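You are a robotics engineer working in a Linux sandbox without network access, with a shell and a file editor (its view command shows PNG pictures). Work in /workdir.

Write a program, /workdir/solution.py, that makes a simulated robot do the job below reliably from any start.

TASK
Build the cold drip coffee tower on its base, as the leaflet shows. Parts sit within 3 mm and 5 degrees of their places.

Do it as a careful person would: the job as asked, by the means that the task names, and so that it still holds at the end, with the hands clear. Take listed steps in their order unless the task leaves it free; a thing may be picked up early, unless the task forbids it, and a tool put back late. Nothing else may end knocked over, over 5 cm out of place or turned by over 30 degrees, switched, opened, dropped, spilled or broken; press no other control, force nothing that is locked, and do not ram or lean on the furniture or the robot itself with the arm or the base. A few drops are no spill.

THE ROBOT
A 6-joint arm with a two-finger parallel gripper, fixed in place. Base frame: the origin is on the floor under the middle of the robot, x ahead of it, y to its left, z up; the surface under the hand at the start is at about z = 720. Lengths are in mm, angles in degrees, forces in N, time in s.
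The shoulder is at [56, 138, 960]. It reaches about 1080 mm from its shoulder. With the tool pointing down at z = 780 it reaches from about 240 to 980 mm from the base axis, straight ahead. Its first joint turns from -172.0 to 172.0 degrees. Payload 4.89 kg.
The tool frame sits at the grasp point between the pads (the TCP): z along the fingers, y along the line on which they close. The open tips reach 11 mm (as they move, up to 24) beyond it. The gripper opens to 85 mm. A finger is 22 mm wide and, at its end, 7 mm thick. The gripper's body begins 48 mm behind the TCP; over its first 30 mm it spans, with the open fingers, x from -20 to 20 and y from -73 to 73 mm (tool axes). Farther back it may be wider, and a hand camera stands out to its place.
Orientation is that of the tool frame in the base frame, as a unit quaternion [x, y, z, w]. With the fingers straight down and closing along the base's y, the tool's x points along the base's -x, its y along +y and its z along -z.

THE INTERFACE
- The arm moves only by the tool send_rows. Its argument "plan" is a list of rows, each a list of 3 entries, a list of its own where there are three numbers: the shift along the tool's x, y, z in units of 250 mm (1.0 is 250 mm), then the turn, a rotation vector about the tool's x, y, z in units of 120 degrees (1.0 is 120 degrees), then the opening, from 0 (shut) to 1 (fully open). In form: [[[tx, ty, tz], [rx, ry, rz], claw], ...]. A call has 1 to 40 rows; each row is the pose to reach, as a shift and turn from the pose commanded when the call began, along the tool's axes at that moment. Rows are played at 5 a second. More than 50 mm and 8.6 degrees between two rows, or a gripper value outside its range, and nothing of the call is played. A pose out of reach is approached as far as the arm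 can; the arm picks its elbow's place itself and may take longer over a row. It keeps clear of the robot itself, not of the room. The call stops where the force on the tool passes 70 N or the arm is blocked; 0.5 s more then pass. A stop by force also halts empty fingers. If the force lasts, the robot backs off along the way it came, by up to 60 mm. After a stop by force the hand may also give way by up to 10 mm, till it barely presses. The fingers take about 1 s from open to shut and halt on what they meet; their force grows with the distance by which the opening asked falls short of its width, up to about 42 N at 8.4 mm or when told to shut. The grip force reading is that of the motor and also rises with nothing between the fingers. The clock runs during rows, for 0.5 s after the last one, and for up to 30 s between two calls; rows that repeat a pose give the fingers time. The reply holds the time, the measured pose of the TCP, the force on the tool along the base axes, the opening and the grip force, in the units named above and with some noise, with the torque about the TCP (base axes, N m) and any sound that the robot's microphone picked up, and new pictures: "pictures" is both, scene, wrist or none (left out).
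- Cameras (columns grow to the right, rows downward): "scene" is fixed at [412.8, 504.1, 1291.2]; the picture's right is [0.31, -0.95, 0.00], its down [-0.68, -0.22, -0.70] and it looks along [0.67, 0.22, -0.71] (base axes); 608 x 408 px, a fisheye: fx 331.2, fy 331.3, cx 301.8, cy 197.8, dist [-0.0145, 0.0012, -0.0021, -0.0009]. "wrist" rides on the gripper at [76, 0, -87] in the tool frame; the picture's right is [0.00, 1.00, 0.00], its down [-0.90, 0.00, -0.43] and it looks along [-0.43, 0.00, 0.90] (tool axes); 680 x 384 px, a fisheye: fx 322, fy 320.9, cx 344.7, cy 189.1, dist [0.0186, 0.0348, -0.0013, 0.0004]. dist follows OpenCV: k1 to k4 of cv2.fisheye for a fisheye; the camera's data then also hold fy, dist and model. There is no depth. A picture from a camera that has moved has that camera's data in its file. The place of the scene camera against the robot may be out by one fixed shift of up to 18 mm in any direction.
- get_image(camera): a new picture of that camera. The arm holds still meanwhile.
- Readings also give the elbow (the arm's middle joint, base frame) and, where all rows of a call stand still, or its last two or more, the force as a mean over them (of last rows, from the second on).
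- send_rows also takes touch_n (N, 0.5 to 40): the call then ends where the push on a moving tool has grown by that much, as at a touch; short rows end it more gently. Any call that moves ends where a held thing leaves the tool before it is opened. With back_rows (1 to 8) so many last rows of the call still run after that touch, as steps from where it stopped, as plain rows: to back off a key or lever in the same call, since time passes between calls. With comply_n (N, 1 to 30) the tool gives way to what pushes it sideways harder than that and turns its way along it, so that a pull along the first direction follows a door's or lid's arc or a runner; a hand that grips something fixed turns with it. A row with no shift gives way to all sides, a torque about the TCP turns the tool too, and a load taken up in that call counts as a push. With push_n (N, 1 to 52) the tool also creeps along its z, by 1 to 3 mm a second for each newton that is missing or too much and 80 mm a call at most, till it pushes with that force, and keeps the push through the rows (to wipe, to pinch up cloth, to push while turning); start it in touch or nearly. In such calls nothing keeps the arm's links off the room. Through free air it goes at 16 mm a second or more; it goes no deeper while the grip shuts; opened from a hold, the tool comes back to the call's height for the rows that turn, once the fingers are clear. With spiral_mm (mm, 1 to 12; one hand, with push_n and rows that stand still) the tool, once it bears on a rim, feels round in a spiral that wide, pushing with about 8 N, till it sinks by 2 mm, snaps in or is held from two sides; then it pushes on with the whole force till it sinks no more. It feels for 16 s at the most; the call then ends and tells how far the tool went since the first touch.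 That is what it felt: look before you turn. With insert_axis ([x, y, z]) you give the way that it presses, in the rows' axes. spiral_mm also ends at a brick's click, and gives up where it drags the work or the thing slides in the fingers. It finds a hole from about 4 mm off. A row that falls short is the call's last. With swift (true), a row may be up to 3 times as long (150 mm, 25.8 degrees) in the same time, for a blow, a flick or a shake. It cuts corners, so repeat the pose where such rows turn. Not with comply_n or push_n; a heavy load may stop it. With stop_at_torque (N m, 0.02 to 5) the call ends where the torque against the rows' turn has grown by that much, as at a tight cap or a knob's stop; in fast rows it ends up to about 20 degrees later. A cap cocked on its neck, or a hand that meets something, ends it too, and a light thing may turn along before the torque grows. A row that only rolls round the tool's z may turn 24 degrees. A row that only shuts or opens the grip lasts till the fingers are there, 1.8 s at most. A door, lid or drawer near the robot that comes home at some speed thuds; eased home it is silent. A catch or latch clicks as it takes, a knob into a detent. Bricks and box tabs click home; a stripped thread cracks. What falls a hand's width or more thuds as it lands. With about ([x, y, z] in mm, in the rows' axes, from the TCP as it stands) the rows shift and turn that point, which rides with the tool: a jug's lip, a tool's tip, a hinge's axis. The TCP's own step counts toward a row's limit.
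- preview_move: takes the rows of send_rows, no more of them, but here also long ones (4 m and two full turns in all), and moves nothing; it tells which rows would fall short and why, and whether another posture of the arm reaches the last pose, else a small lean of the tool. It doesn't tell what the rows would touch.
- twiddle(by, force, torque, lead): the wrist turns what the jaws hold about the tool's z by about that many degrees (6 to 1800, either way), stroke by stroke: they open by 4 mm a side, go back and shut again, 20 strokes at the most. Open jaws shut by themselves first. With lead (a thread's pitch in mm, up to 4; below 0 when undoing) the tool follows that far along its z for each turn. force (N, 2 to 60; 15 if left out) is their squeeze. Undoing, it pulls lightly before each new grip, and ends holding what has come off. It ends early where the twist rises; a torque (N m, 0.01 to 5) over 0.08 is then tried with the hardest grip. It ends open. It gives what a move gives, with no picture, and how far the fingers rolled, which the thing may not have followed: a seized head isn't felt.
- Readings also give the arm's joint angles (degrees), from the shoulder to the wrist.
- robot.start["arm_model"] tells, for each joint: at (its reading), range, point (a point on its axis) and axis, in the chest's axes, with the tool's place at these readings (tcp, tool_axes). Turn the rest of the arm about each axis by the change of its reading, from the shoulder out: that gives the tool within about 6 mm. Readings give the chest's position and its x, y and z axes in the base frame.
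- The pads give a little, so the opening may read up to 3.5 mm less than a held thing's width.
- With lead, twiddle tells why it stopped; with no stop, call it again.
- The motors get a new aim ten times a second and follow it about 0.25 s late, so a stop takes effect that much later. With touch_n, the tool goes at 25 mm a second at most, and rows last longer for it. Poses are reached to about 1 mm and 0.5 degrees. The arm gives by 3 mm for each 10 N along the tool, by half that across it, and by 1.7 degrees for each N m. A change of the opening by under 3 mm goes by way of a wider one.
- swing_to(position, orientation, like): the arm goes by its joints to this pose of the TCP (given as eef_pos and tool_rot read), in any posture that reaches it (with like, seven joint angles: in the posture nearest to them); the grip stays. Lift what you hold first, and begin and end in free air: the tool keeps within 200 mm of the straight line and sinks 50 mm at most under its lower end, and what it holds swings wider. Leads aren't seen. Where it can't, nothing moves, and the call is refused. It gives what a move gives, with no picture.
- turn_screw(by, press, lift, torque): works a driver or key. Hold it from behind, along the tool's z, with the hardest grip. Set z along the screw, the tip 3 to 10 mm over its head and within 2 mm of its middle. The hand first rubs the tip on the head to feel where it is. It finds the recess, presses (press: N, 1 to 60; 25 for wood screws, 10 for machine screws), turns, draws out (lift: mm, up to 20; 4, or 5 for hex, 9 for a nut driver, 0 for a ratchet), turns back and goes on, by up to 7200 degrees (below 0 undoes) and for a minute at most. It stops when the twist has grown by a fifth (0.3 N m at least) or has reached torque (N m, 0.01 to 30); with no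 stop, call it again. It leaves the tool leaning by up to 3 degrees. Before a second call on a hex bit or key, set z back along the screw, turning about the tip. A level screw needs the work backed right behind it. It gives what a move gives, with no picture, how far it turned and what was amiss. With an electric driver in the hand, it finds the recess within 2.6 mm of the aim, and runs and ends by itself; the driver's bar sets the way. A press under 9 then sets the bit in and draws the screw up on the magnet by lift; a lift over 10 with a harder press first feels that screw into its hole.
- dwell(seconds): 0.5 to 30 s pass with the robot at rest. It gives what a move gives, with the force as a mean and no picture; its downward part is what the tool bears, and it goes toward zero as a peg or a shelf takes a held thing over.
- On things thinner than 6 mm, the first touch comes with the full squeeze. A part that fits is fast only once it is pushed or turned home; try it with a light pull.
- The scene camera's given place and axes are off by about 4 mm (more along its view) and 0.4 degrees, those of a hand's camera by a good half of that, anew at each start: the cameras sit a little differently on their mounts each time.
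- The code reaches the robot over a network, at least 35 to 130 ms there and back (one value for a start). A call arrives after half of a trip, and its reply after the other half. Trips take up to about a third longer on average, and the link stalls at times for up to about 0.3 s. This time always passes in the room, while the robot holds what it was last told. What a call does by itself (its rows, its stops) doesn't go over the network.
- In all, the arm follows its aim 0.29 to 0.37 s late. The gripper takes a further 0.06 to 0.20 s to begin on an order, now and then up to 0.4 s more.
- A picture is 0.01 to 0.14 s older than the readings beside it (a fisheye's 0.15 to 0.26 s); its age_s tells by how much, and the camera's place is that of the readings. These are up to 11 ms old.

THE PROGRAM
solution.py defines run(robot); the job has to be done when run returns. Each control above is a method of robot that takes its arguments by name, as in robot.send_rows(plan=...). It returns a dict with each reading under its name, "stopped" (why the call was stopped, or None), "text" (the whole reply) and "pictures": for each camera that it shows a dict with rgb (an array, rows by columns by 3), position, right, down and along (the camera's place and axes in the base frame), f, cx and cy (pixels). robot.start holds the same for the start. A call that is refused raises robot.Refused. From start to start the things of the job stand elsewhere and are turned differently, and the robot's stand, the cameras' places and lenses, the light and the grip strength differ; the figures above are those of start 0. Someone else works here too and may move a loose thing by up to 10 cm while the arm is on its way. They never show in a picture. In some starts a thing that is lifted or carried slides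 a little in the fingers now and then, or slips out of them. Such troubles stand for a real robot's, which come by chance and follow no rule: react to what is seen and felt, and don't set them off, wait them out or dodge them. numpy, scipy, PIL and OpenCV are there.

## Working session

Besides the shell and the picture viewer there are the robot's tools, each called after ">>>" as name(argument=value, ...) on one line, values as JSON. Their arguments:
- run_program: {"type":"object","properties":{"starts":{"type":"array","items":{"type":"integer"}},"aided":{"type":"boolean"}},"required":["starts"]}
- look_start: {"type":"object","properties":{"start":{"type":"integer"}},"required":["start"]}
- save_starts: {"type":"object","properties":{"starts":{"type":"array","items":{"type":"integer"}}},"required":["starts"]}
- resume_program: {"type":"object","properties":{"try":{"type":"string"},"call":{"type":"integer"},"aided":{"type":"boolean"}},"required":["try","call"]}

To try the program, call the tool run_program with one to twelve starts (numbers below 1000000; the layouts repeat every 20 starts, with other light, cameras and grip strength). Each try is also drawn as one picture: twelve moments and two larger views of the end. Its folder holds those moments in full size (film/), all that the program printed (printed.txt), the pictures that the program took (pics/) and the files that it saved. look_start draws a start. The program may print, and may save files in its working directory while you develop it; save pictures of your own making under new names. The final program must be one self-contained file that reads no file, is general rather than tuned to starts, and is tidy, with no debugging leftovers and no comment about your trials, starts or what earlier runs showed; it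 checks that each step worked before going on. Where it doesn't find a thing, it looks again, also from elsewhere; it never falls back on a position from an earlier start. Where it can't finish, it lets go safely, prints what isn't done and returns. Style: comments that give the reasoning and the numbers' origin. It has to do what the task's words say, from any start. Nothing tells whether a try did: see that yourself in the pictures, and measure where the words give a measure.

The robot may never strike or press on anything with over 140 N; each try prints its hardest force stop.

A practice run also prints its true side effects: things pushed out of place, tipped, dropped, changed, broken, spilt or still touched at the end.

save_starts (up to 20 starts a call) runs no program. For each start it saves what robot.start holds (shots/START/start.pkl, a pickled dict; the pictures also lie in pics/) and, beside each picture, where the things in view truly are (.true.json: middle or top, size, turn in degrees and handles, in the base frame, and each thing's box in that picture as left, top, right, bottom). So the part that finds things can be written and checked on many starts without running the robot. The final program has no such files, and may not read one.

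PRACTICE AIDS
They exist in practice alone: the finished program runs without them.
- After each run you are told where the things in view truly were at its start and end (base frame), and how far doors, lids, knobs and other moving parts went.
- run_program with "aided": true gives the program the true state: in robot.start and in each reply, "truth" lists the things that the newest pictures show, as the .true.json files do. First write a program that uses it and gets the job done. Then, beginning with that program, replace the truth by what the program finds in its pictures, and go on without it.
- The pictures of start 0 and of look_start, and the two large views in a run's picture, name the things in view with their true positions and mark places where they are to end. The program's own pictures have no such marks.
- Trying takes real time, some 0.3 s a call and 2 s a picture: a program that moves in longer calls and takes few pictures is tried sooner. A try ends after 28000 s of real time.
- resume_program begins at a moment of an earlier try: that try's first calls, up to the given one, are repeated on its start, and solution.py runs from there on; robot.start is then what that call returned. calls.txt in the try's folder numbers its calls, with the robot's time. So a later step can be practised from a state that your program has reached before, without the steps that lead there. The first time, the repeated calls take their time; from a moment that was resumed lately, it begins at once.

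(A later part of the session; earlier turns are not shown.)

View /workdir/v/a.png

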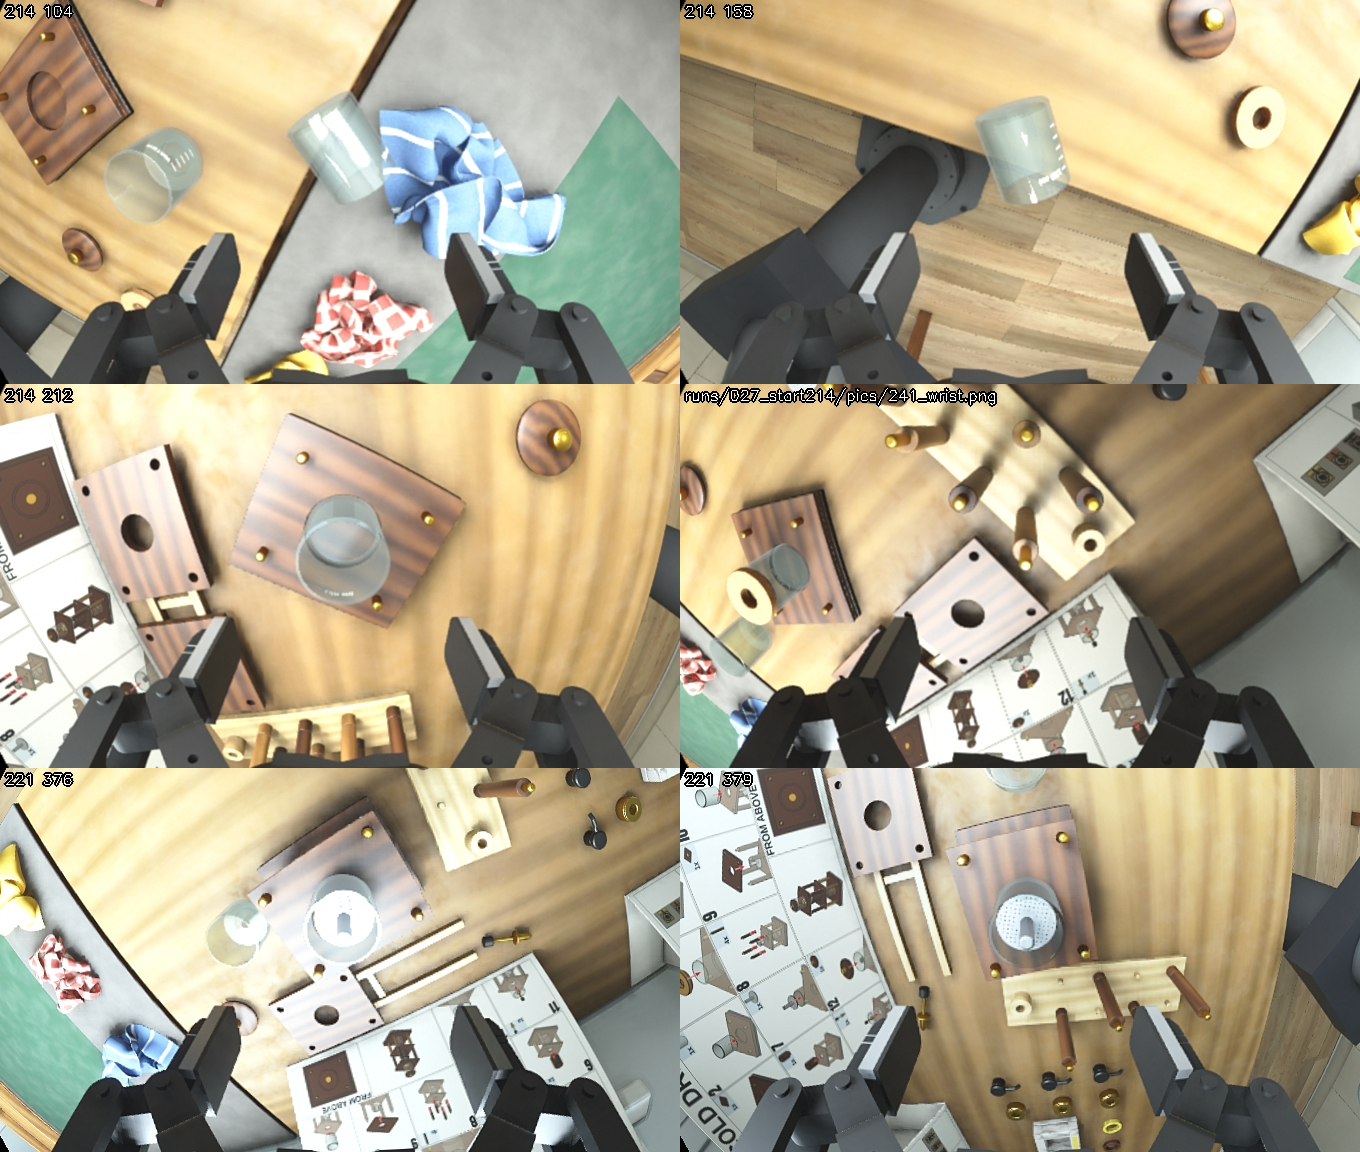

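>>> run_program(starts=[224,225,226,227,228,229,230,231,232,233,234,235])

```text
start 224: the program ran to its end; ended at 940 s after 517 calls; force stops 0; side effects: none; picture: runs/028_start224/film.png
truly, at the start (base frame, mm): tower base middle [558.0, 256.0, 737.0], turned -36.0 degrees; pale post middle [283.0, 430.0, 786.0], turned -42.0 degrees; pale post middle [356.0, 434.0, 786.0], turned -42.0 degrees; pale post middle [352.0, 508.0, 786.0], turned -42.0 degrees; pale post middle [425.0, 512.0, 786.0], turned -42.0 degrees; holed deck middle [571.0, 458.0, 737.0], turned -46.0 degrees; dark post middle [321.0, 395.0, 786.0], turned -42.0 degrees; dark post middle [317.0, 469.0, 786.0], turned -42.0 degrees; dark post middle [391.0, 473.0, 786.0], turned -42.0 degrees; dark post middle [387.0, 546.0, 786.0], turned -42.0 degrees; holed deck middle [679.0, 346.0, 737.0], turned -46.0 degrees; catch glass middle [421.0, 315.0, 753.0], turned -74.0 degrees; cork ring middle [663.0, 173.0, 727.0], turned -47.0 degrees; coffee chamber middle [587.0, 92.0, 758.0], turned -169.0 degrees; drip spreader middle [449.0, 420.0, 740.0], turned -42.0 degrees; water reservoir middle [772.0, 206.0, 757.0], turned 82.0 degrees
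truly, at the end (base frame, mm): tower base middle [558.0, 256.0, 737.0], turned -36.0 degrees; pale post middle [575.0, 194.0, 797.0], turned -45.0 degrees; pale post middle [494.0, 253.0, 797.0], turned -29.0 degrees; pale post middle [622.0, 258.0, 797.0], turned -30.0 degrees; holed deck middle [558.0, 256.0, 834.0], turned 144.0 degrees; dark post middle [575.0, 194.0, 895.0], turned -75.0 degrees; dark post middle [495.0, 253.0, 896.0], turned -75.0 degrees; dark post middle [623.0, 258.0, 895.0], turned -75.0 degrees; dark post middle [541.0, 318.0, 895.0], turned -75.0 degrees; holed deck middle [558.0, 255.0, 944.0], turned 143.0 degrees; catch glass middle [558.0, 255.0, 767.0], turned -89.0 degrees; cork ring middle [558.0, 256.0, 801.0], turned -33.0 degrees; coffee chamber middle [558.0, 256.0, 863.0], turned -154.0 degrees; drip spreader middle [559.0, 256.0, 894.0], turned -42.0 degrees; water reservoir middle [558.0, 256.0, 974.0], turned 96.0 degrees; drip valve middle [558.0, 255.0, 966.0], turned 95.0 degrees
The tower is built.

start 225: the program ran to its end; ended at 964 s after 523 calls; force stops 0; side effects: none; picture: runs/028_start225/film.png
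truly, at the start (base frame, mm): tower base middle [633.0, 156.0, 737.0], turned -39.0 degrees; pale post middle [400.0, 296.0, 786.0], turned -45.0 degrees; pale post middle [474.0, 296.0, 786.0], turned -45.0 degrees; pale post middle [474.0, 369.0, 786.0], turned -45.0 degrees; pale post middle [547.0, 369.0, 786.0], turned -45.0 degrees; holed deck middle [672.0, 348.0, 737.0], turned -51.0 degrees; dark post middle [437.0, 259.0, 786.0], turned -45.0 degrees; dark post middle [437.0, 332.0, 786.0], turned -45.0 degrees; dark post middle [511.0, 332.0, 786.0], turned -45.0 degrees; dark post middle [511.0, 406.0, 786.0], turned -45.0 degrees; holed deck middle [771.0, 227.0, 737.0], turned -51.0 degrees; catch glass middle [779.0, 43.0, 753.0], turned -97.0 degrees; cork ring middle [593.0, -19.0, 727.0], turned 114.0 degrees; coffee chamber middle [476.0, 193.0, 758.0], turned -42.0 degrees; drip spreader middle [499.0, 115.0, 740.0], turned 60.0 degrees; water reservoir middle [632.0, -112.0, 757.0], turned 113.0 degrees
truly, at the end (base frame, mm): tower base middle [633.0, 156.0, 737.0], turned -39.0 degrees; pale post middle [620.0, 218.0, 797.0], turned -30.0 degrees; pale post middle [569.0, 156.0, 797.0], turned -56.0 degrees; pale post middle [697.0, 156.0, 797.0], turned -45.0 degrees; holed deck middle [633.0, 155.0, 834.0], turned -39.0 degrees; dark post middle [569.0, 155.0, 895.0], turned -57.0 degrees; dark post middle [646.0, 94.0, 895.0], turned -75.0 degrees; dark post middle [697.0, 156.0, 895.0], turned -76.0 degrees; dark post middle [620.0, 218.0, 895.0], turned -60.0 degrees; holed deck middle [633.0, 156.0, 944.0], turned 141.0 degrees; coffee chamber middle [633.0, 155.0, 863.0], turned -42.0 degrees; water reservoir middle [634.0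, 155.0, 974.0], turned 146.0 degrees; drip valve middle [633.0, 155.0, 966.0], turned 79.0 degrees; walnut lid middle [633.0, 155.0, 1019.0], turned 170.0 degrees; shelf rest middle [722.0, 287.0, 726.0], turned -50.0 degrees
reservoir: it slipped out of the fingers; trying again
The tower is built.

start 226: the program ran to its end; ended at 936 s after 504 calls; force stops 0; side effects: none; picture: runs/028_start226/film.png
truly, at the start (base frame, mm): tower base middle [442.0, 223.0, 737.0], turned 44.0 degrees; pale post middle [318.0, 508.0, 786.0], turned -59.0 degrees; pale post middle [390.0, 490.0, 786.0], turned -59.0 degrees; pale post middle [408.0, 561.0, 786.0], turned -59.0 degrees; pale post middle [479.0, 543.0, 786.0], turned -59.0 degrees; holed deck middle [652.0, 522.0, 737.0], turned -45.0 degrees; dark post middle [345.0, 463.0, 786.0], turned -59.0 degrees; dark post middle [363.0, 534.0, 786.0], turned -59.0 degrees; dark post middle [434.0, 516.0, 786.0], turned -59.0 degrees; dark post middle [453.0, 587.0, 786.0], turned -59.0 degrees; holed deck middle [762.0, 412.0, 737.0], turned -45.0 degrees; catch glass middle [701.0, 291.0, 753.0], turned 93.0 degrees; cork ring middle [626.0, 191.0, 727.0], turned -17.0 degrees; coffee chamber middle [570.0, 113.0, 758.0], turned 49.0 degrees; drip spreader middle [581.0, 722.0, 740.0], turned 145.0 degrees; water reservoir middle [598.0, 351.0, 757.0], turned 0.0 degrees
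truly, at the end (base frame, mm): tower base middle [442.0, 223.0, 737.0], turned 44.0 degrees; pale post middle [451.0, 286.0, 797.0], turned -120.0 degrees; pale post middle [378.0, 217.0, 797.0], turned -120.0 degrees; holed deck middle [443.0, 223.0, 834.0], turned -136.0 degrees; dark post middle [451.0, 286.0, 895.0], turned -90.0 degrees; dark post middle [378.0, 217.0, 895.0], turned -90.0 degrees; dark post middle [506.0, 228.0, 895.0], turned -90.0 degrees; holed deck middle [442.0, 223.0, 944.0], turned -136.0 degrees; catch glass middle [442.0, 223.0, 767.0], turned 93.0 degrees; coffee chamber middle [443.0, 223.0, 863.0], turned 64.0 degrees; water reservoir middle [443.0, 223.0, 974.0], turned 0.0 degrees; drip valve middle [442.0, 223.0, 966.0], turned 79.0 degrees; walnut lid middle [442.0, 223.0, 1019.0], turned 31.0 degrees
The tower is built.

start 227: the program ran to its end; ended at 924 s after 518 calls; force stops 0; side effects: none; picture: runs/028_start227/film.png
truly, at the start (base frame, mm): tower base middle [536.0, 287.0, 737.0], turned -41.0 degrees; pale post middle [220.0, 356.0, 786.0], turned -35.0 degrees; pale post middle [292.0, 369.0, 786.0], turned -35.0 degrees; pale post middle [279.0, 441.0, 786.0], turned -35.0 degrees; pale post middle [351.0, 454.0, 786.0], turned -35.0 degrees; holed deck middle [533.0, 489.0, 737.0], turned -44.0 degrees; dark post middle [263.0, 326.0, 786.0], turned -35.0 degrees; dark post middle [249.0, 399.0, 786.0], turned -35.0 degrees; dark post middle [322.0, 412.0, 786.0], turned -35.0 degrees; dark post middle [309.0, 484.0, 786.0], turned -35.0 degrees; holed deck middle [645.0, 380.0, 737.0], turned -44.0 degrees; catch glass middle [701.0, 62.0, 753.0], turned -17.0 degrees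; cork ring middle [741.0, 279.0, 727.0], turned -152.0 degrees; coffee chamber middle [463.0, 134.0, 758.0], turned -2.0 degrees; drip spreader middle [338.0, 197.0, 740.0], turned 132.0 degrees; water reservoir middle [634.0, 140.0, 757.0], turned 30.0 degrees
truly, at the end (base frame, mm): tower base middle [536.0, 287.0, 737.0], turned -41.0 degrees; pale post middle [548.0, 224.0, 797.0], turned -30.0 degrees; pale post middle [472.0, 290.0, 797.0], turned -29.0 degrees; pale post middle [525.0, 350.0, 797.0], turned -30.0 degrees; holed deck middle [536.0, 288.0, 834.0], turned 139.0 degrees; dark post middle [471.0, 290.0, 895.0], turned -60.0 degrees; dark post middle [548.0, 223.0, 896.0], turned -61.0 degrees; dark post middle [524.0, 350.0, 895.0], turned -45.0 degrees; dark post middle [601.0, 284.0, 895.0], turned -75.0 degrees; holed deck middle [536.0, 287.0, 944.0], turned 138.0 degrees; catch glass middle [538.0, 287.0, 767.0], turned -1.0 degrees; coffee chamber middle [536.0, 288.0, 863.0], turned 13.0 degrees; drip spreader middle [536.0, 287.0, 894.0], turned 133.0 degrees; water reservoir middle [536.0, 288.0, 974.0], turned 45.0 degrees; drip valve middle [536.0, 287.0, 966.0], turned 116.0 degrees; walnut lid middle [537.0, 287.0, 1019.0], turned -6.0 degrees
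The tower is built.

start 228: the program ran to its end; ended at 409 s after 226 calls; force stops 0; side effects: none; picture: runs/028_start228/film.png
truly, at the start (base frame, mm): tower base middle [420.0, 309.0, 737.0], turned -51.0 degrees; pale post middle [227.0, 390.0, 786.0], turned -29.0 degrees; pale post middle [298.0, 410.0, 786.0], turned -29.0 degrees; pale post middle [278.0, 481.0, 786.0], turned -29.0 degrees; pale post middle [349.0, 501.0, 786.0], turned -29.0 degrees; holed deck middle [511.0, 451.0, 737.0], turned -45.0 degrees; dark post middle [272.0, 365.0, 786.0], turned -29.0 degrees; dark post middle [252.0, 436.0, 786.0], turned -29.0 degrees; dark post middle [323.0, 455.0, 786.0], turned -29.0 degrees; dark post middle [303.0, 526.0, 786.0], turned -29.0 degrees; holed deck middle [621.0, 341.0, 737.0], turned -45.0 degrees; catch glass middle [530.0, 215.0, 753.0], turned 77.0 degrees; cork ring middle [651.0, 168.0, 727.0], turned -98.0 degrees; coffee chamber middle [319.0, 146.0, 758.0], turned 116.0 degrees; drip spreader middle [253.0, 263.0, 740.0], turned 147.0 degrees; water reservoir middle [490.0, 102.0, 757.0], turned -120.0 degrees
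truly, at the end (base frame, mm): tower base middle [420.0, 309.0, 737.0], turned -51.0 degrees; pale post middle [227.0, 390.0, 786.0], turned -29.0 degrees; pale post middle [298.0, 410.0, 786.0], turned -29.0 degrees; pale post middle [278.0, 481.0, 786.0], turned -29.0 degrees; pale post middle [349.0, 501.0, 786.0], turned -29.0 degrees; holed deck middle [511.0, 451.0, 737.0], turned -45.0 degrees; dark post middle [272.0, 365.0, 786.0], turned -29.0 degrees; dark post middle [252.0, 436.0, 786.0], turned -29.0 degrees; dark post middle [323.0, 455.0, 786.0], turned -29.0 degrees; dark post middle [303.0, 526.0, 786.0], turned -29.0 degrees; holed deck middle [621.0, 341.0, 737.0], turned -45.0 degrees; catch glass middle [530.0, 215.0, 753.0], turned 77.0 degrees; cork ring middle [651.0, 168.0, 727.0], turned -98.0 degrees; coffee chamber middle [327.0, 158.0, 758.0], turned 101.0 degrees; drip spreader middle [253.0, 263.0, 740.0], turned 147.0 degrees; water reservoir middle [490.0, 102.0, 757.0], turned -120.0 degrees
catch glass: it does not go in; trying again
Stopped: there is no room to set the catch glass down. Not fitted: catch glass, cork ring, pale post, pale post, pale post, pale post, lower deck, coffee chamber, drip spreader, dark post, dark post, dark post, dark post, upper deck, reservoir, valve, lid.

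start 229: the program ran to its end; ended at 1054 s after 597 calls; force stops 0; side effects: none; picture: runs/028_start229/film.png
truly, at the start (base frame, mm): tower base middle [577.0, 294.0, 737.0], turned 43.0 degrees; pale post middle [339.0, 460.0, 786.0], turned -42.0 degrees; pale post middle [412.0, 464.0, 786.0], turned -42.0 degrees; pale post middle [408.0, 537.0, 786.0], turned -42.0 degrees; pale post middle [482.0, 541.0, 786.0], turned -42.0 degrees; holed deck middle [617.0, 486.0, 737.0], turned -45.0 degrees; dark post middle [377.0, 425.0, 786.0], turned -42.0 degrees; dark post middle [373.0, 499.0, 786.0], turned -42.0 degrees; dark post middle [447.0, 502.0, 786.0], turned -42.0 degrees; dark post middle [443.0, 576.0, 786.0], turned -42.0 degrees; holed deck middle [727.0, 376.0, 737.0], turned -45.0 degrees; catch glass middle [595.0, 47.0, 753.0], turned -17.0 degrees; cork ring middle [710.0, 113.0, 727.0], turned -25.0 degrees; coffee chamber middle [411.0, 212.0, 758.0], turned 87.0 degrees; drip spreader middle [423.0, 362.0, 740.0], turned 170.0 degrees; water reservoir middle [683.0, 218.0, 757.0], turned 53.0 degrees
truly, at the end (base frame, mm): tower base middle [577.0, 294.0, 737.0], turned 43.0 degrees; pale post middle [641.0, 299.0, 797.0], turned -30.0 degrees; pale post middle [513.0, 290.0, 797.0], turned -30.0 degrees; pale post middle [567.0, 231.0, 797.0], turned -30.0 degrees; holed deck middle [578.0, 294.0, 834.0], turned -137.0 degrees; dark post middle [640.0, 299.0, 895.0], turned -60.0 degrees; dark post middle [567.0, 231.0, 895.0], turned -75.0 degrees; dark post middle [586.0, 359.0, 895.0], turned -61.0 degrees; dark post middle [513.0, 290.0, 895.0], turned -75.0 degrees; holed deck middle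 [577.0, 295.0, 944.0], turned 42.0 degrees; catch glass middle [577.0, 295.0, 767.0], turned 13.0 degrees; cork ring middle [577.0, 295.0, 801.0], turned 5.0 degrees; coffee chamber middle [577.0, 295.0, 863.0], turned 87.0 degrees; drip spreader middle [578.0, 296.0, 894.0], turned -176.0 degrees; water reservoir middle [577.0, 296.0, 974.0], turned -22.0 degrees; drip valve middle [577.0, 296.0, 966.0], turned 95.0 degrees
valve: it slipped out of the fingers; trying again
The tower is built.

start 230: the program ran to its end; ended at 1020 s after 550 calls; force stops 0; side effects: none; picture: runs/028_start230/film.png
truly, at the start (base frame, mm): tower base middle [464.0, 304.0, 737.0], turned -45.0 degrees; pale post middle [247.0, 475.0, 786.0], turned -45.0 degrees; pale post middle [320.0, 475.0, 786.0], turned -45.0 degrees; pale post middle [320.0, 548.0, 786.0], turned -45.0 degrees; pale post middle [394.0, 548.0, 786.0], turned -45.0 degrees; holed deck middle [590.0, 422.0, 737.0], turned -45.0 degrees; dark post middle [283.0, 438.0, 786.0], turned -45.0 degrees; dark post middle [283.0, 511.0, 786.0], turned -45.0 degrees; dark post middle [357.0, 511.0, 786.0], turned -45.0 degrees; dark post middle [357.0, 585.0, 786.0], turned -45.0 degrees; holed deck middle [700.0, 312.0, 737.0], turned -45.0 degrees; catch glass middle [600.0, 251.0, 753.0], turned 95.0 degrees; cork ring middle [584.0, 41.0, 727.0], turned 36.0 degrees; coffee chamber middle [282.0, 294.0, 758.0], turned 23.0 degrees; drip spreader middle [395.0, 457.0, 740.0], turned -147.0 degrees; water reservoir middle [448.0, 103.0, 757.0], turned 123.0 degrees
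truly, at the end (base frame, mm): tower base middle [464.0, 304.0, 737.0], turned -45.0 degrees; pale post middle [457.0, 368.0, 797.0], turned -105.0 degrees; pale post middle [400.0, 311.0, 797.0], turned -105.0 degrees; holed deck middle [464.0, 304.0, 834.0], turned -45.0 degrees; dark post middle [470.0, 240.0, 895.0], turned -75.0 degrees; dark post middle [399.0, 311.0, 895.0], turned -75.0 degrees; dark post middle [527.0, 297.0, 895.0], turned -75.0 degrees; dark post middle [457.0, 368.0, 895.0], turned -60.0 degrees; holed deck middle [463.0, 304.0, 944.0], turned -45.0 degrees; catch glass middle [465.0, 304.0, 767.0], turned 112.0 degrees; coffee chamber middle [464.0, 303.0, 863.0], turned 9.0 degrees; drip spreader middle [463.0, 303.0, 894.0], turned 153.0 degrees; water reservoir middle [463.0, 303.0, 974.0], turned 138.0 degrees; drip valve middle [463.0, 303.0, 966.0], turned 101.0 degrees; walnut lid middle [464.0, 303.0, 1019.0], turned -120.0 degrees; shelf rest middle [645.0, 367.0, 726.0], turned -45.0 degrees
The tower is built.

start 231: the program ran to its end; ended at 1228 s after 679 calls; force stops 0; side effects: none; picture: runs/028_start231/film.png
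truly, at the start (base frame, mm): tower base middle [627.0, 356.0, 737.0], turned -40.0 degrees; pale post middle [377.0, 550.0, 786.0], turned -58.0 degrees; pale post middle [449.0, 533.0, 786.0], turned -58.0 degrees; pale post middle [466.0, 605.0, 786.0], turned -58.0 degrees; pale post middle [537.0, 588.0, 786.0], turned -58.0 degrees; holed deck middle [675.0, 543.0, 737.0], turned -41.0 degrees; dark post middle [405.0, 506.0, 786.0], turned -58.0 degrees; dark post middle [421.0, 578.0, 786.0], turned -58.0 degrees; dark post middle [493.0, 561.0, 786.0], turned -58.0 degrees; dark post middle [510.0, 632.0, 786.0], turned -58.0 degrees; holed deck middle [793.0, 441.0, 737.0], turned -41.0 degrees; catch glass middle [694.0, 118.0, 753.0], turned -165.0 degrees; cork ring middle [477.0, 279.0, 727.0], turned -39.0 degrees; coffee chamber middle [376.0, 387.0, 758.0], turned -72.0 degrees; drip spreader middle [490.0, 411.0, 740.0], turned -28.0 degrees; water reservoir middle [540.0, 137.0, 757.0], turned 163.0 degrees
truly, at the end (base frame, mm): tower base middle [627.0, 356.0, 737.0], turned -40.0 degrees; pale post middle [614.0, 419.0, 797.0], turned -105.0 degrees; pale post middle [563.0, 357.0, 797.0], turned -105.0 degrees; holed deck middle [626.0, 355.0, 834.0], turned -40.0 degrees; dark post middle [639.0, 292.0, 896.0], turned -87.0 degrees; dark post middle [563.0, 358.0, 895.0], turned -75.0 degrees; dark post middle [691.0, 353.0, 896.0], turned -90.0 degrees; dark post middle [614.0, 419.0, 895.0], turned -75.0 degrees; holed deck middle [626.0, 355.0, 944.0], turned -41.0 degrees; catch glass middle [627.0, 355.0, 767.0], turned -150.0 degrees; coffee chamber middle [626.0, 355.0, 863.0], turned -86.0 degrees; drip spreader middle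 [625.0, 353.0, 894.0], turned -42.0 degrees; water reservoir middle [627.0, 355.0, 974.0], turned -96.0 degrees; drip valve middle [626.0, 356.0, 967.0], turned 94.0 degrees; walnut lid middle [627.0, 354.0, 1020.0], turned 151.0 degrees; shelf rest middle [734.0, 492.0, 726.0], turned -41.0 degrees
reservoir: it slipped out of the fingers; trying again
The tower is built.

start 232: the program ran to its end; ended at 946 s after 546 calls; force stops 0; side effects: none; picture: runs/028_start232/film.png
truly, at the start (base frame, mm): tower base middle [518.0, 76.0, 737.0], turned 47.0 degrees; pale post middle [442.0, 387.0, 786.0], turned -57.0 degrees; pale post middle [514.0, 372.0, 786.0], turned -57.0 degrees; pale post middle [529.0, 445.0, 786.0], turned -57.0 degrees; pale post middle [601.0, 430.0, 786.0], turned -57.0 degrees; holed deck middle [723.0, 380.0, 737.0], turned -45.0 degrees; dark post middle [471.0, 344.0, 786.0], turned -57.0 degrees; dark post middle [485.0, 416.0, 786.0], turned -57.0 degrees; dark post middle [557.0, 401.0, 786.0], turned -57.0 degrees; dark post middle [572.0, 473.0, 786.0], turned -57.0 degrees; holed deck middle [833.0, 270.0, 737.0], turned -45.0 degrees; catch glass middle [742.0, 111.0, 753.0], turned 1.0 degrees; cork ring middle [722.0, -65.0, 727.0], turned -29.0 degrees; coffee chamber middle [396.0, 228.0, 758.0], turned 112.0 degrees; drip spreader middle [561.0, 245.0, 740.0], turned -60.0 degrees; water reservoir middle [678.0, 204.0, 757.0], turned -58.0 degrees
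truly, at the end (base frame, mm): tower base middle [518.0, 76.0, 737.0], turned 47.0 degrees; pale post middle [454.0, 68.0, 797.0], turned -60.0 degrees; pale post middle [581.0, 85.0, 797.0], turned -45.0 degrees; pale post middle [513.0, 12.0, 797.0], turned -60.0 degrees; holed deck middle [518.0, 76.0, 944.0], turned -133.0 degrees; dark post middle [523.0, 140.0, 895.0], turned -76.0 degrees; dark post middle [513.0, 13.0, 895.0], turned -105.0 degrees; dark post middle [455.0, 68.0, 895.0], turned -105.0 degrees; dark post middle [581.0, 86.0, 896.0], turned -90.0 degrees; holed deck middle [518.0, 77.0, 834.0], turned -133.0 degrees; catch glass middle [518.0, 77.0, 767.0], turned 1.0 degrees; coffee chamber middle [519.0, 77.0, 863.0], turned 97.0 degrees; drip spreader middle [520.0, 78.0, 894.0], turned -75.0 degrees; water reservoir middle [519.0, 75.0, 974.0], turned -57.0 degrees; drip valve middle [519.0, 76.0, 966.0], turned 78.0 degrees; walnut lid middle [519.0, 75.0, 1019.0], turned 177.0 degrees
The tower is built.

start 233: the program ran to its end; ended at 1379 s after 667 calls; force stops 0; side effects: none; picture: runs/028_start233/film.png
truly, at the start (base frame, mm): tower base middle [489.0, 274.0, 737.0], turned -47.0 degrees; pale post middle [185.0, 371.0, 786.0], turned -60.0 degrees; pale post middle [256.0, 352.0, 786.0], turned -60.0 degrees; pale post middle [275.0, 423.0, 786.0], turned -60.0 degrees; pale post middle [346.0, 404.0, 786.0], turned -60.0 degrees; holed deck middle [546.0, 416.0, 737.0], turned -45.0 degrees; dark post middle [211.0, 326.0, 786.0], turned -60.0 degrees; dark post middle [230.0, 397.0, 786.0], turned -60.0 degrees; dark post middle [301.0, 378.0, 786.0], turned -60.0 degrees; dark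 post middle [320.0, 449.0, 786.0], turned -60.0 degrees; holed deck middle [656.0, 305.0, 737.0], turned -45.0 degrees; catch glass middle [483.0, 76.0, 753.0], turned 164.0 degrees; cork ring middle [558.0, 29.0, 727.0], turned -136.0 degrees; coffee chamber middle [375.0, 220.0, 758.0], turned 126.0 degrees; drip spreader middle [424.0, 137.0, 740.0], turned 14.0 degrees; water reservoir middle [733.0, 208.0, 757.0], turned -158.0 degrees
truly, at the end (base frame, mm): tower base middle [489.0, 274.0, 737.0], turned -47.0 degrees; pale post middle [425.0, 283.0, 797.0], turned -120.0 degrees; pale post middle [483.0, 338.0, 797.0], turned -90.0 degrees; pale post middle [552.0, 265.0, 797.0], turned -135.0 degrees; holed deck middle [489.0, 274.0, 834.0], turned -47.0 degrees; dark post middle [494.0, 210.0, 896.0], turned -86.0 degrees; dark post middle [425.0, 283.0, 895.0], turned -90.0 degrees; dark post middle [484.0, 339.0, 895.0], turned -75.0 degrees; dark post middle [552.0, 264.0, 896.0], turned -89.0 degrees; holed deck middle [489.0, 274.0, 944.0], turned -47.0 degrees; catch glass middle [489.0, 274.0, 767.0], turned -166.0 degrees; coffee chamber middle [489.0, 274.0, 863.0], turned 126.0 degrees; drip spreader middle [488.0, 274.0, 894.0], turned 30.0 degrees; water reservoir middle [488.0, 275.0, 974.0], turned -143.0 degrees; drip valve middle [489.0, 275.0, 967.0], turned 116.0 degrees; walnut lid middle [489.0, 274.0, 1020.0], turned -159.0 degrees
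pale post: it slipped out of the fingers; trying again
dark post: it slipped out of the fingers; trying again
lid: it slipped out of the fingers; trying again
The tower is built.

start 234: the program ran to its end; ended at 915 s after 507 calls; force stops 0; side effects: none; picture: runs/028_start234/film.png
truly, at the start (base frame, mm): tower base middle [685.0, 314.0, 737.0], turned 9.0 degrees; pale post middle [478.0, 492.0, 786.0], turned -42.0 degrees; pale post middle [552.0, 496.0, 786.0], turned -42.0 degrees; pale post middle [548.0, 570.0, 786.0], turned -42.0 degrees; pale post middle [621.0, 574.0, 786.0], turned -42.0 degrees; holed deck middle [723.0, 522.0, 737.0], turned -45.0 degrees; dark post middle [517.0, 457.0, 786.0], turned -42.0 degrees; dark post middle [513.0, 531.0, 786.0], turned -42.0 degrees; dark post middle [586.0, 535.0, 786.0], turned -42.0 degrees; dark post middle [582.0, 608.0, 786.0], turned -42.0 degrees; holed deck middle [833.0, 412.0, 737.0], turned -45.0 degrees; catch glass middle [896.0, 256.0, 753.0], turned 170.0 degrees; cork ring middle [628.0, 50.0, 727.0], turned -60.0 degrees; coffee chamber middle [406.0, 407.0, 758.0], turned -57.0 degrees; drip spreader middle [482.0, 351.0, 740.0], turned -166.0 degrees; water reservoir middle [793.0, 208.0, 757.0], turned 115.0 degrees
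truly, at the end (base frame, mm): tower base middle [685.0, 314.0, 737.0], turned 9.0 degrees; pale post middle [629.0, 346.0, 797.0], turned -30.0 degrees; pale post middle [642.0, 267.0, 797.0], turned -30.0 degrees; pale post middle [728.0, 362.0, 797.0], turned -30.0 degrees; holed deck middle [684.0, 314.0, 834.0], turned -171.0 degrees; dark post middle [642.0, 267.0, 895.0], turned -60.0 degrees; dark post middle [740.0, 283.0, 895.0], turned -60.0 degrees; dark post middle [728.0, 362.0, 895.0], turned -60.0 degrees; dark post middle [629.0, 347.0, 895.0], turned -60.0 degrees; holed deck middle [686.0, 314.0, 944.0], turned -171.0 degrees; catch glass middle [684.0, 314.0, 767.0], turned 170.0 degrees; coffee chamber middle [684.0, 313.0, 863.0], turned -72.0 degrees; water reservoir middle [685.0, 314.0, 974.0], turned 131.0 degrees; drip valve middle [685.0, 314.0, 966.0], turned 116.0 degrees; walnut lid middle [686.0, 314.0, 1019.0], turned -120.0 degrees; shelf rest middle [778.0, 467.0, 726.0], turned -45.0 degrees
The tower is built.

start 235: the program ran to its end; ended at 988 s after 542 calls; force stops 0; side effects: none; picture: runs/028_start235/film.png
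truly, at the start (base frame, mm): tower base middle [764.0, 273.0, 737.0], turned 147.0 degrees; pale post middle [514.0, 453.0, 786.0], turned -47.0 degrees; pale post middle [587.0, 451.0, 786.0], turned -47.0 degrees; pale post middle [590.0, 524.0, 786.0], turned -47.0 degrees; pale post middle [663.0, 522.0, 786.0], turned -47.0 degrees; holed deck middle [793.0, 451.0, 737.0], turned -45.0 degrees; dark post middle [549.0, 415.0, 786.0], turned -47.0 degrees; dark post middle [552.0, 489.0, 786.0], turned -47.0 degrees; dark post middle [625.0, 486.0, 786.0], turned -47.0 degrees; dark post middle [628.0, 560.0, 786.0], turned -47.0 degrees; holed deck middle [904.0, 341.0, 737.0], turned -45.0 degrees; catch glass middle [566.0, 254.0, 753.0], turned -154.0 degrees; cork ring middle [803.0, 46.0, 727.0], turned -173.0 degrees; coffee chamber middle [462.0, 314.0, 758.0], turned -69.0 degrees; drip spreader middle [658.0, 396.0, 740.0], turned -89.0 degrees; water reservoir middle [673.0, 112.0, 757.0], turned -147.0 degrees
truly, at the end (base frame, mm): tower base middle [764.0, 273.0, 737.0], turned 147.0 degrees; pale post middle [744.0, 334.0, 797.0], turned -30.0 degrees; pale post middle [700.0, 266.0, 797.0], turned -30.0 degrees; holed deck middle [764.0, 273.0, 944.0], turned -33.0 degrees; dark post middle [783.0, 213.0, 896.0], turned -75.0 degrees; dark post middle [700.0, 266.0, 895.0], turned -60.0 degrees; dark post middle [827.0, 278.0, 895.0], turned -61.0 degrees; dark post middle [744.0, 334.0, 895.0], turned -60.0 degrees; holed deck middle [764.0, 272.0, 834.0], turned -33.0 degrees; catch glass middle [764.0, 273.0, 767.0], turned -154.0 degrees; coffee chamber middle [765.0, 272.0, 863.0], turned -85.0 degrees; drip spreader middle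 [766.0, 272.0, 894.0], turned -109.0 degrees; water reservoir middle [763.0, 273.0, 974.0], turned -132.0 degrees; drip valve middle [762.0, 274.0, 966.0], turned 72.0 degrees; walnut lid middle [763.0, 273.0, 1019.0], turned -126.0 degrees; shelf rest middle [849.0, 396.0, 726.0], turned -45.0 degrees
The tower is built.
```

```bash
cd /workdir && cat replay.py | head -60; timeout 500 python3 replay.py 028_start228 110 >/dev/null 2>&1; sed -E 's/ +/ /g' rep/028_start228/log.txt | cut -c1-150 | head -50
```

```text
# replay the pictures of an unaided try through the dev build: python3 replay.py 021_start112 LASTCALL [srcdir]
import sys,os,glob,json,re,pickle,numpy as np
from PIL import Image
name,last=sys.argv[1],int(sys.argv[2]); srcdir=sys.argv[3] if len(sys.argv)>3 else 'src'; d=os.path.abspath('runs/'+name)
G={'__name__':'sol'}; exec(compile(''.join(open(f).read() for f in sorted(glob.glob(srcdir+'/[a-z]_*.py'))),'sol','exec'),G); globals().update({k:v for k,v in G.items() if k not in ('print','__name__')})
st=pickle.load(open(f'shots/{int(name.split("start")[1])%20}/start.pkl','rb'))
def pic(n):
    j=json.load(open(f'{d}/pics/{n:03d}_wrist.json')); j['rgb']=np.array(Image.open(f'{d}/pics/{n:03d}_wrist.png').convert('RGB')); return j
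ns=sorted(int(re.search(r'(\d+)_wrist',f)[1]) for f in glob.glob(d+'/pics/*_wrist.png')); P={n:picture_pose(json.load(open(f'{d}/pics/{n:03d}_wrist.json'))) for n in ns}; ns=[n for n,m in zip(ns[1:],ns[2:]+[0]) if not(0<m-n<=2 and np.abs(P[n]-P[m]).max()<3)]
given=inverse(reading_pose(st))@picture_pose(st['pictures']['wrist'])
st['pictures']['wrist']=pic(0); t=picture_pose(pic(0))@inverse(given); st['eef_pos'],st['tool_rot']=t[:3,3],Rotation.from_matrix(t[:3,:3]).as_quat()
class R:
    Refused=KeyError
    def __init__(s): s.start=st; s.p=reading_pose(st); s.w=85
    def preview_move(s,plan): return dict(text='every row is in reach')
    def send_rows(s,plan,pictures=None,touch_n=None):
        t,r,c=plan[-1]; b=G['STATE'].get('b'); out={}
        s.p=b.arm.aim@pose(np.array(t)*250,spin(np.array(r)*120))
        s.w=c*85 if c>0 else s.gw
        return dict(stopped=None,text='',t=0,grip_force=0,contact_force=0,eef_pos=s.p[:3,3],tool_rot=Rotation.from_matrix(s.p[:3,:3]).as_quat(),width=s.w)
robot=R(); B=G['Builder']; init=B.__init__
def i2(s,r): init(s,r); G['STATE']['b']=G['STATE']['builder']=s; G['STATE']['seen']=[]
B.__init__=i2
def picture(arm):
    n=ns.pop(0)
    if n>last: raise SystemExit
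    p=pic(n); t=picture_pose(p)@inverse(given); G['STATE']['calls']=n
    off=np.linalg.norm(t[:3,3]-arm.aim[:3,3])
    if off>3: G['note']('OFF',off)
    return dict(arm.reply,eef_pos=t[:3,3],tool_rot=Rotation.from_matrix(t[:3,:3]).as_quat(),pictures={'wrist':p})
G['Arm'].picture=picture
feel=G['Arm'].feel
def f2(arm,goal,*a):
    if not G['STATE'].get('felt'): G['STATE']['felt']=1; feel(arm,shifted(goal,15*UP)); return True
    return feel(arm,goal,*a)
G['Arm'].feel=f2
ap=B.approach
def a2(s,part,seat): o=ap(s,part,seat); robot.gw=o.width-1.5; return o
B.approach=a2
def ins(s,goal,seat,tries):
    ok=np.linalg.norm(picture_pose(pic(ns[0]))[:2,3]-(goal@given)[:2,3])<12
    if G['STATE']['calls'] in FAIL: ok=False
    G['note']('INSERT seat',seat.pose[:3,3],'tool',goal[:3,3],ok); s.go(shifted(goal,0 if ok else (seat.entry+5)*UP)); return ok
FAIL=eval(os.environ.get('FAIL','[]'))
B.insert=ins
os.makedirs('rep/'+name,exist_ok=True); os.chdir('rep/'+name); os.system('rm -f *')
G['run'](robot)
[14 v3] OFF 3.21
[25 v7] kit [53.5 67.5 81.9 75.2]
[25 v7] leaflet [-2. -2.5 0. 0. 0. 0. ] 0.65
[44 v11] OFF 4.54
[47 v12] OFF 4.21
[51 v13] table 0.00 True
[51 v13] calib [ 1.3 0.8 -1.2 -0.2 -0.1 -0.1] 0.74
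[51 v13] kit [62.1 71.1 87.6 83.5]
[51 v13] leaflet [ 2. -2.5 0. 0. 0. 0. ] 0.61
[64 v16] fit rack 3 0.87 moved [ 0.2 -0.1 0. ] [0. 0. 0.1] 
[64 v16] posts [-10.2 -8.7 -8. -7.1 14.7 18.3 20.4 21.1]
[64 v16] found cork ring 0.77 [652.3 168.5] 
[64 v16] found drip spreader 0.75 [254.6 263.6] 
[64 v16] found coffee chamber 0.73 [321.1 146.1] 
[64 v16] found lid 0.71 [479.1 -20. ] 
[64 v16] found reservoir 0.69 [491.8 102.6] 
[64 v16] found catch glass 0.67 [532.1 214.9] 
[64 v16] found valve 0.50 [220.6 442.7] 
[64 v16] pump 0.65 [-138. -44.1]
[64 v16] pump 0.56 [-91.2 119.6]
[64 v16] pump 0.52 [-114.6 37.5]
[75 v18] fit base 2 0.75 moved [0.1 0.3 0. ] [ 0. 0. -0.] 
[75 v18] STEP 0 catch glass t 0
[75 v18] take catch glass [532.1 214.9 720. ] yaw,pitch [15. 0.] open 72.60 room 32.93
[78 v18] OFF 228.34
[78 v19] spot catch glass 0.78 [532.8 215.2 720. ] tilt 0.00 
[80 v19] OFF 227.60
[80 v20] fit catch glass 1 0.63 moved [-0.2 -0.1 0. ] [0. 0. 0.] 
[80 v20] fit catch glass 2 0.80 moved [0.2 0.1 0. ] [0. 0. 0.] 
[83 v20] grip 55.10 0 miss [0. 0. 0.] F 0
[84 v20] put 87.66 [30. 0.]
[89 v20] OFF 231.49
[89 v21] follow catch glass k0.36 m0.41 [-3.4 0.3 0. 0.6 6. 0. ] kept [-0.2 -0.3 -0.3 -0.4 0.4 0. ]
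[89 v21] hold 0.36 [-0.2 -0.3 -0.3 -0.4 0.4 0. ] w 55.10 
[89 v21] fit base 1 0.67 moved [-0.7 -0.1 0. ] [ 0. 0. -0.1] 
[92 v21] OFF 5.31
[92 v22] hold 0.39 [-0. 0.3 -0.2 0.1 0.3 -0. ] w 55.10 
[92 v22] INSERT seat [420.9 309.5 734. ] tool [420.6 309.4 790.9] False
[94 v22] put 86.31 [30. -0.7]
[110 v22] OFF 230.92
[110 v23] hold 0.38 [ 0.1 0.2 -0.1 0.2 -0.2 -0. ] w 55.10 
[110 v23] fit base 1 0.68 moved [-0.1 0. 0. ] [0. 0. 0.] 
```

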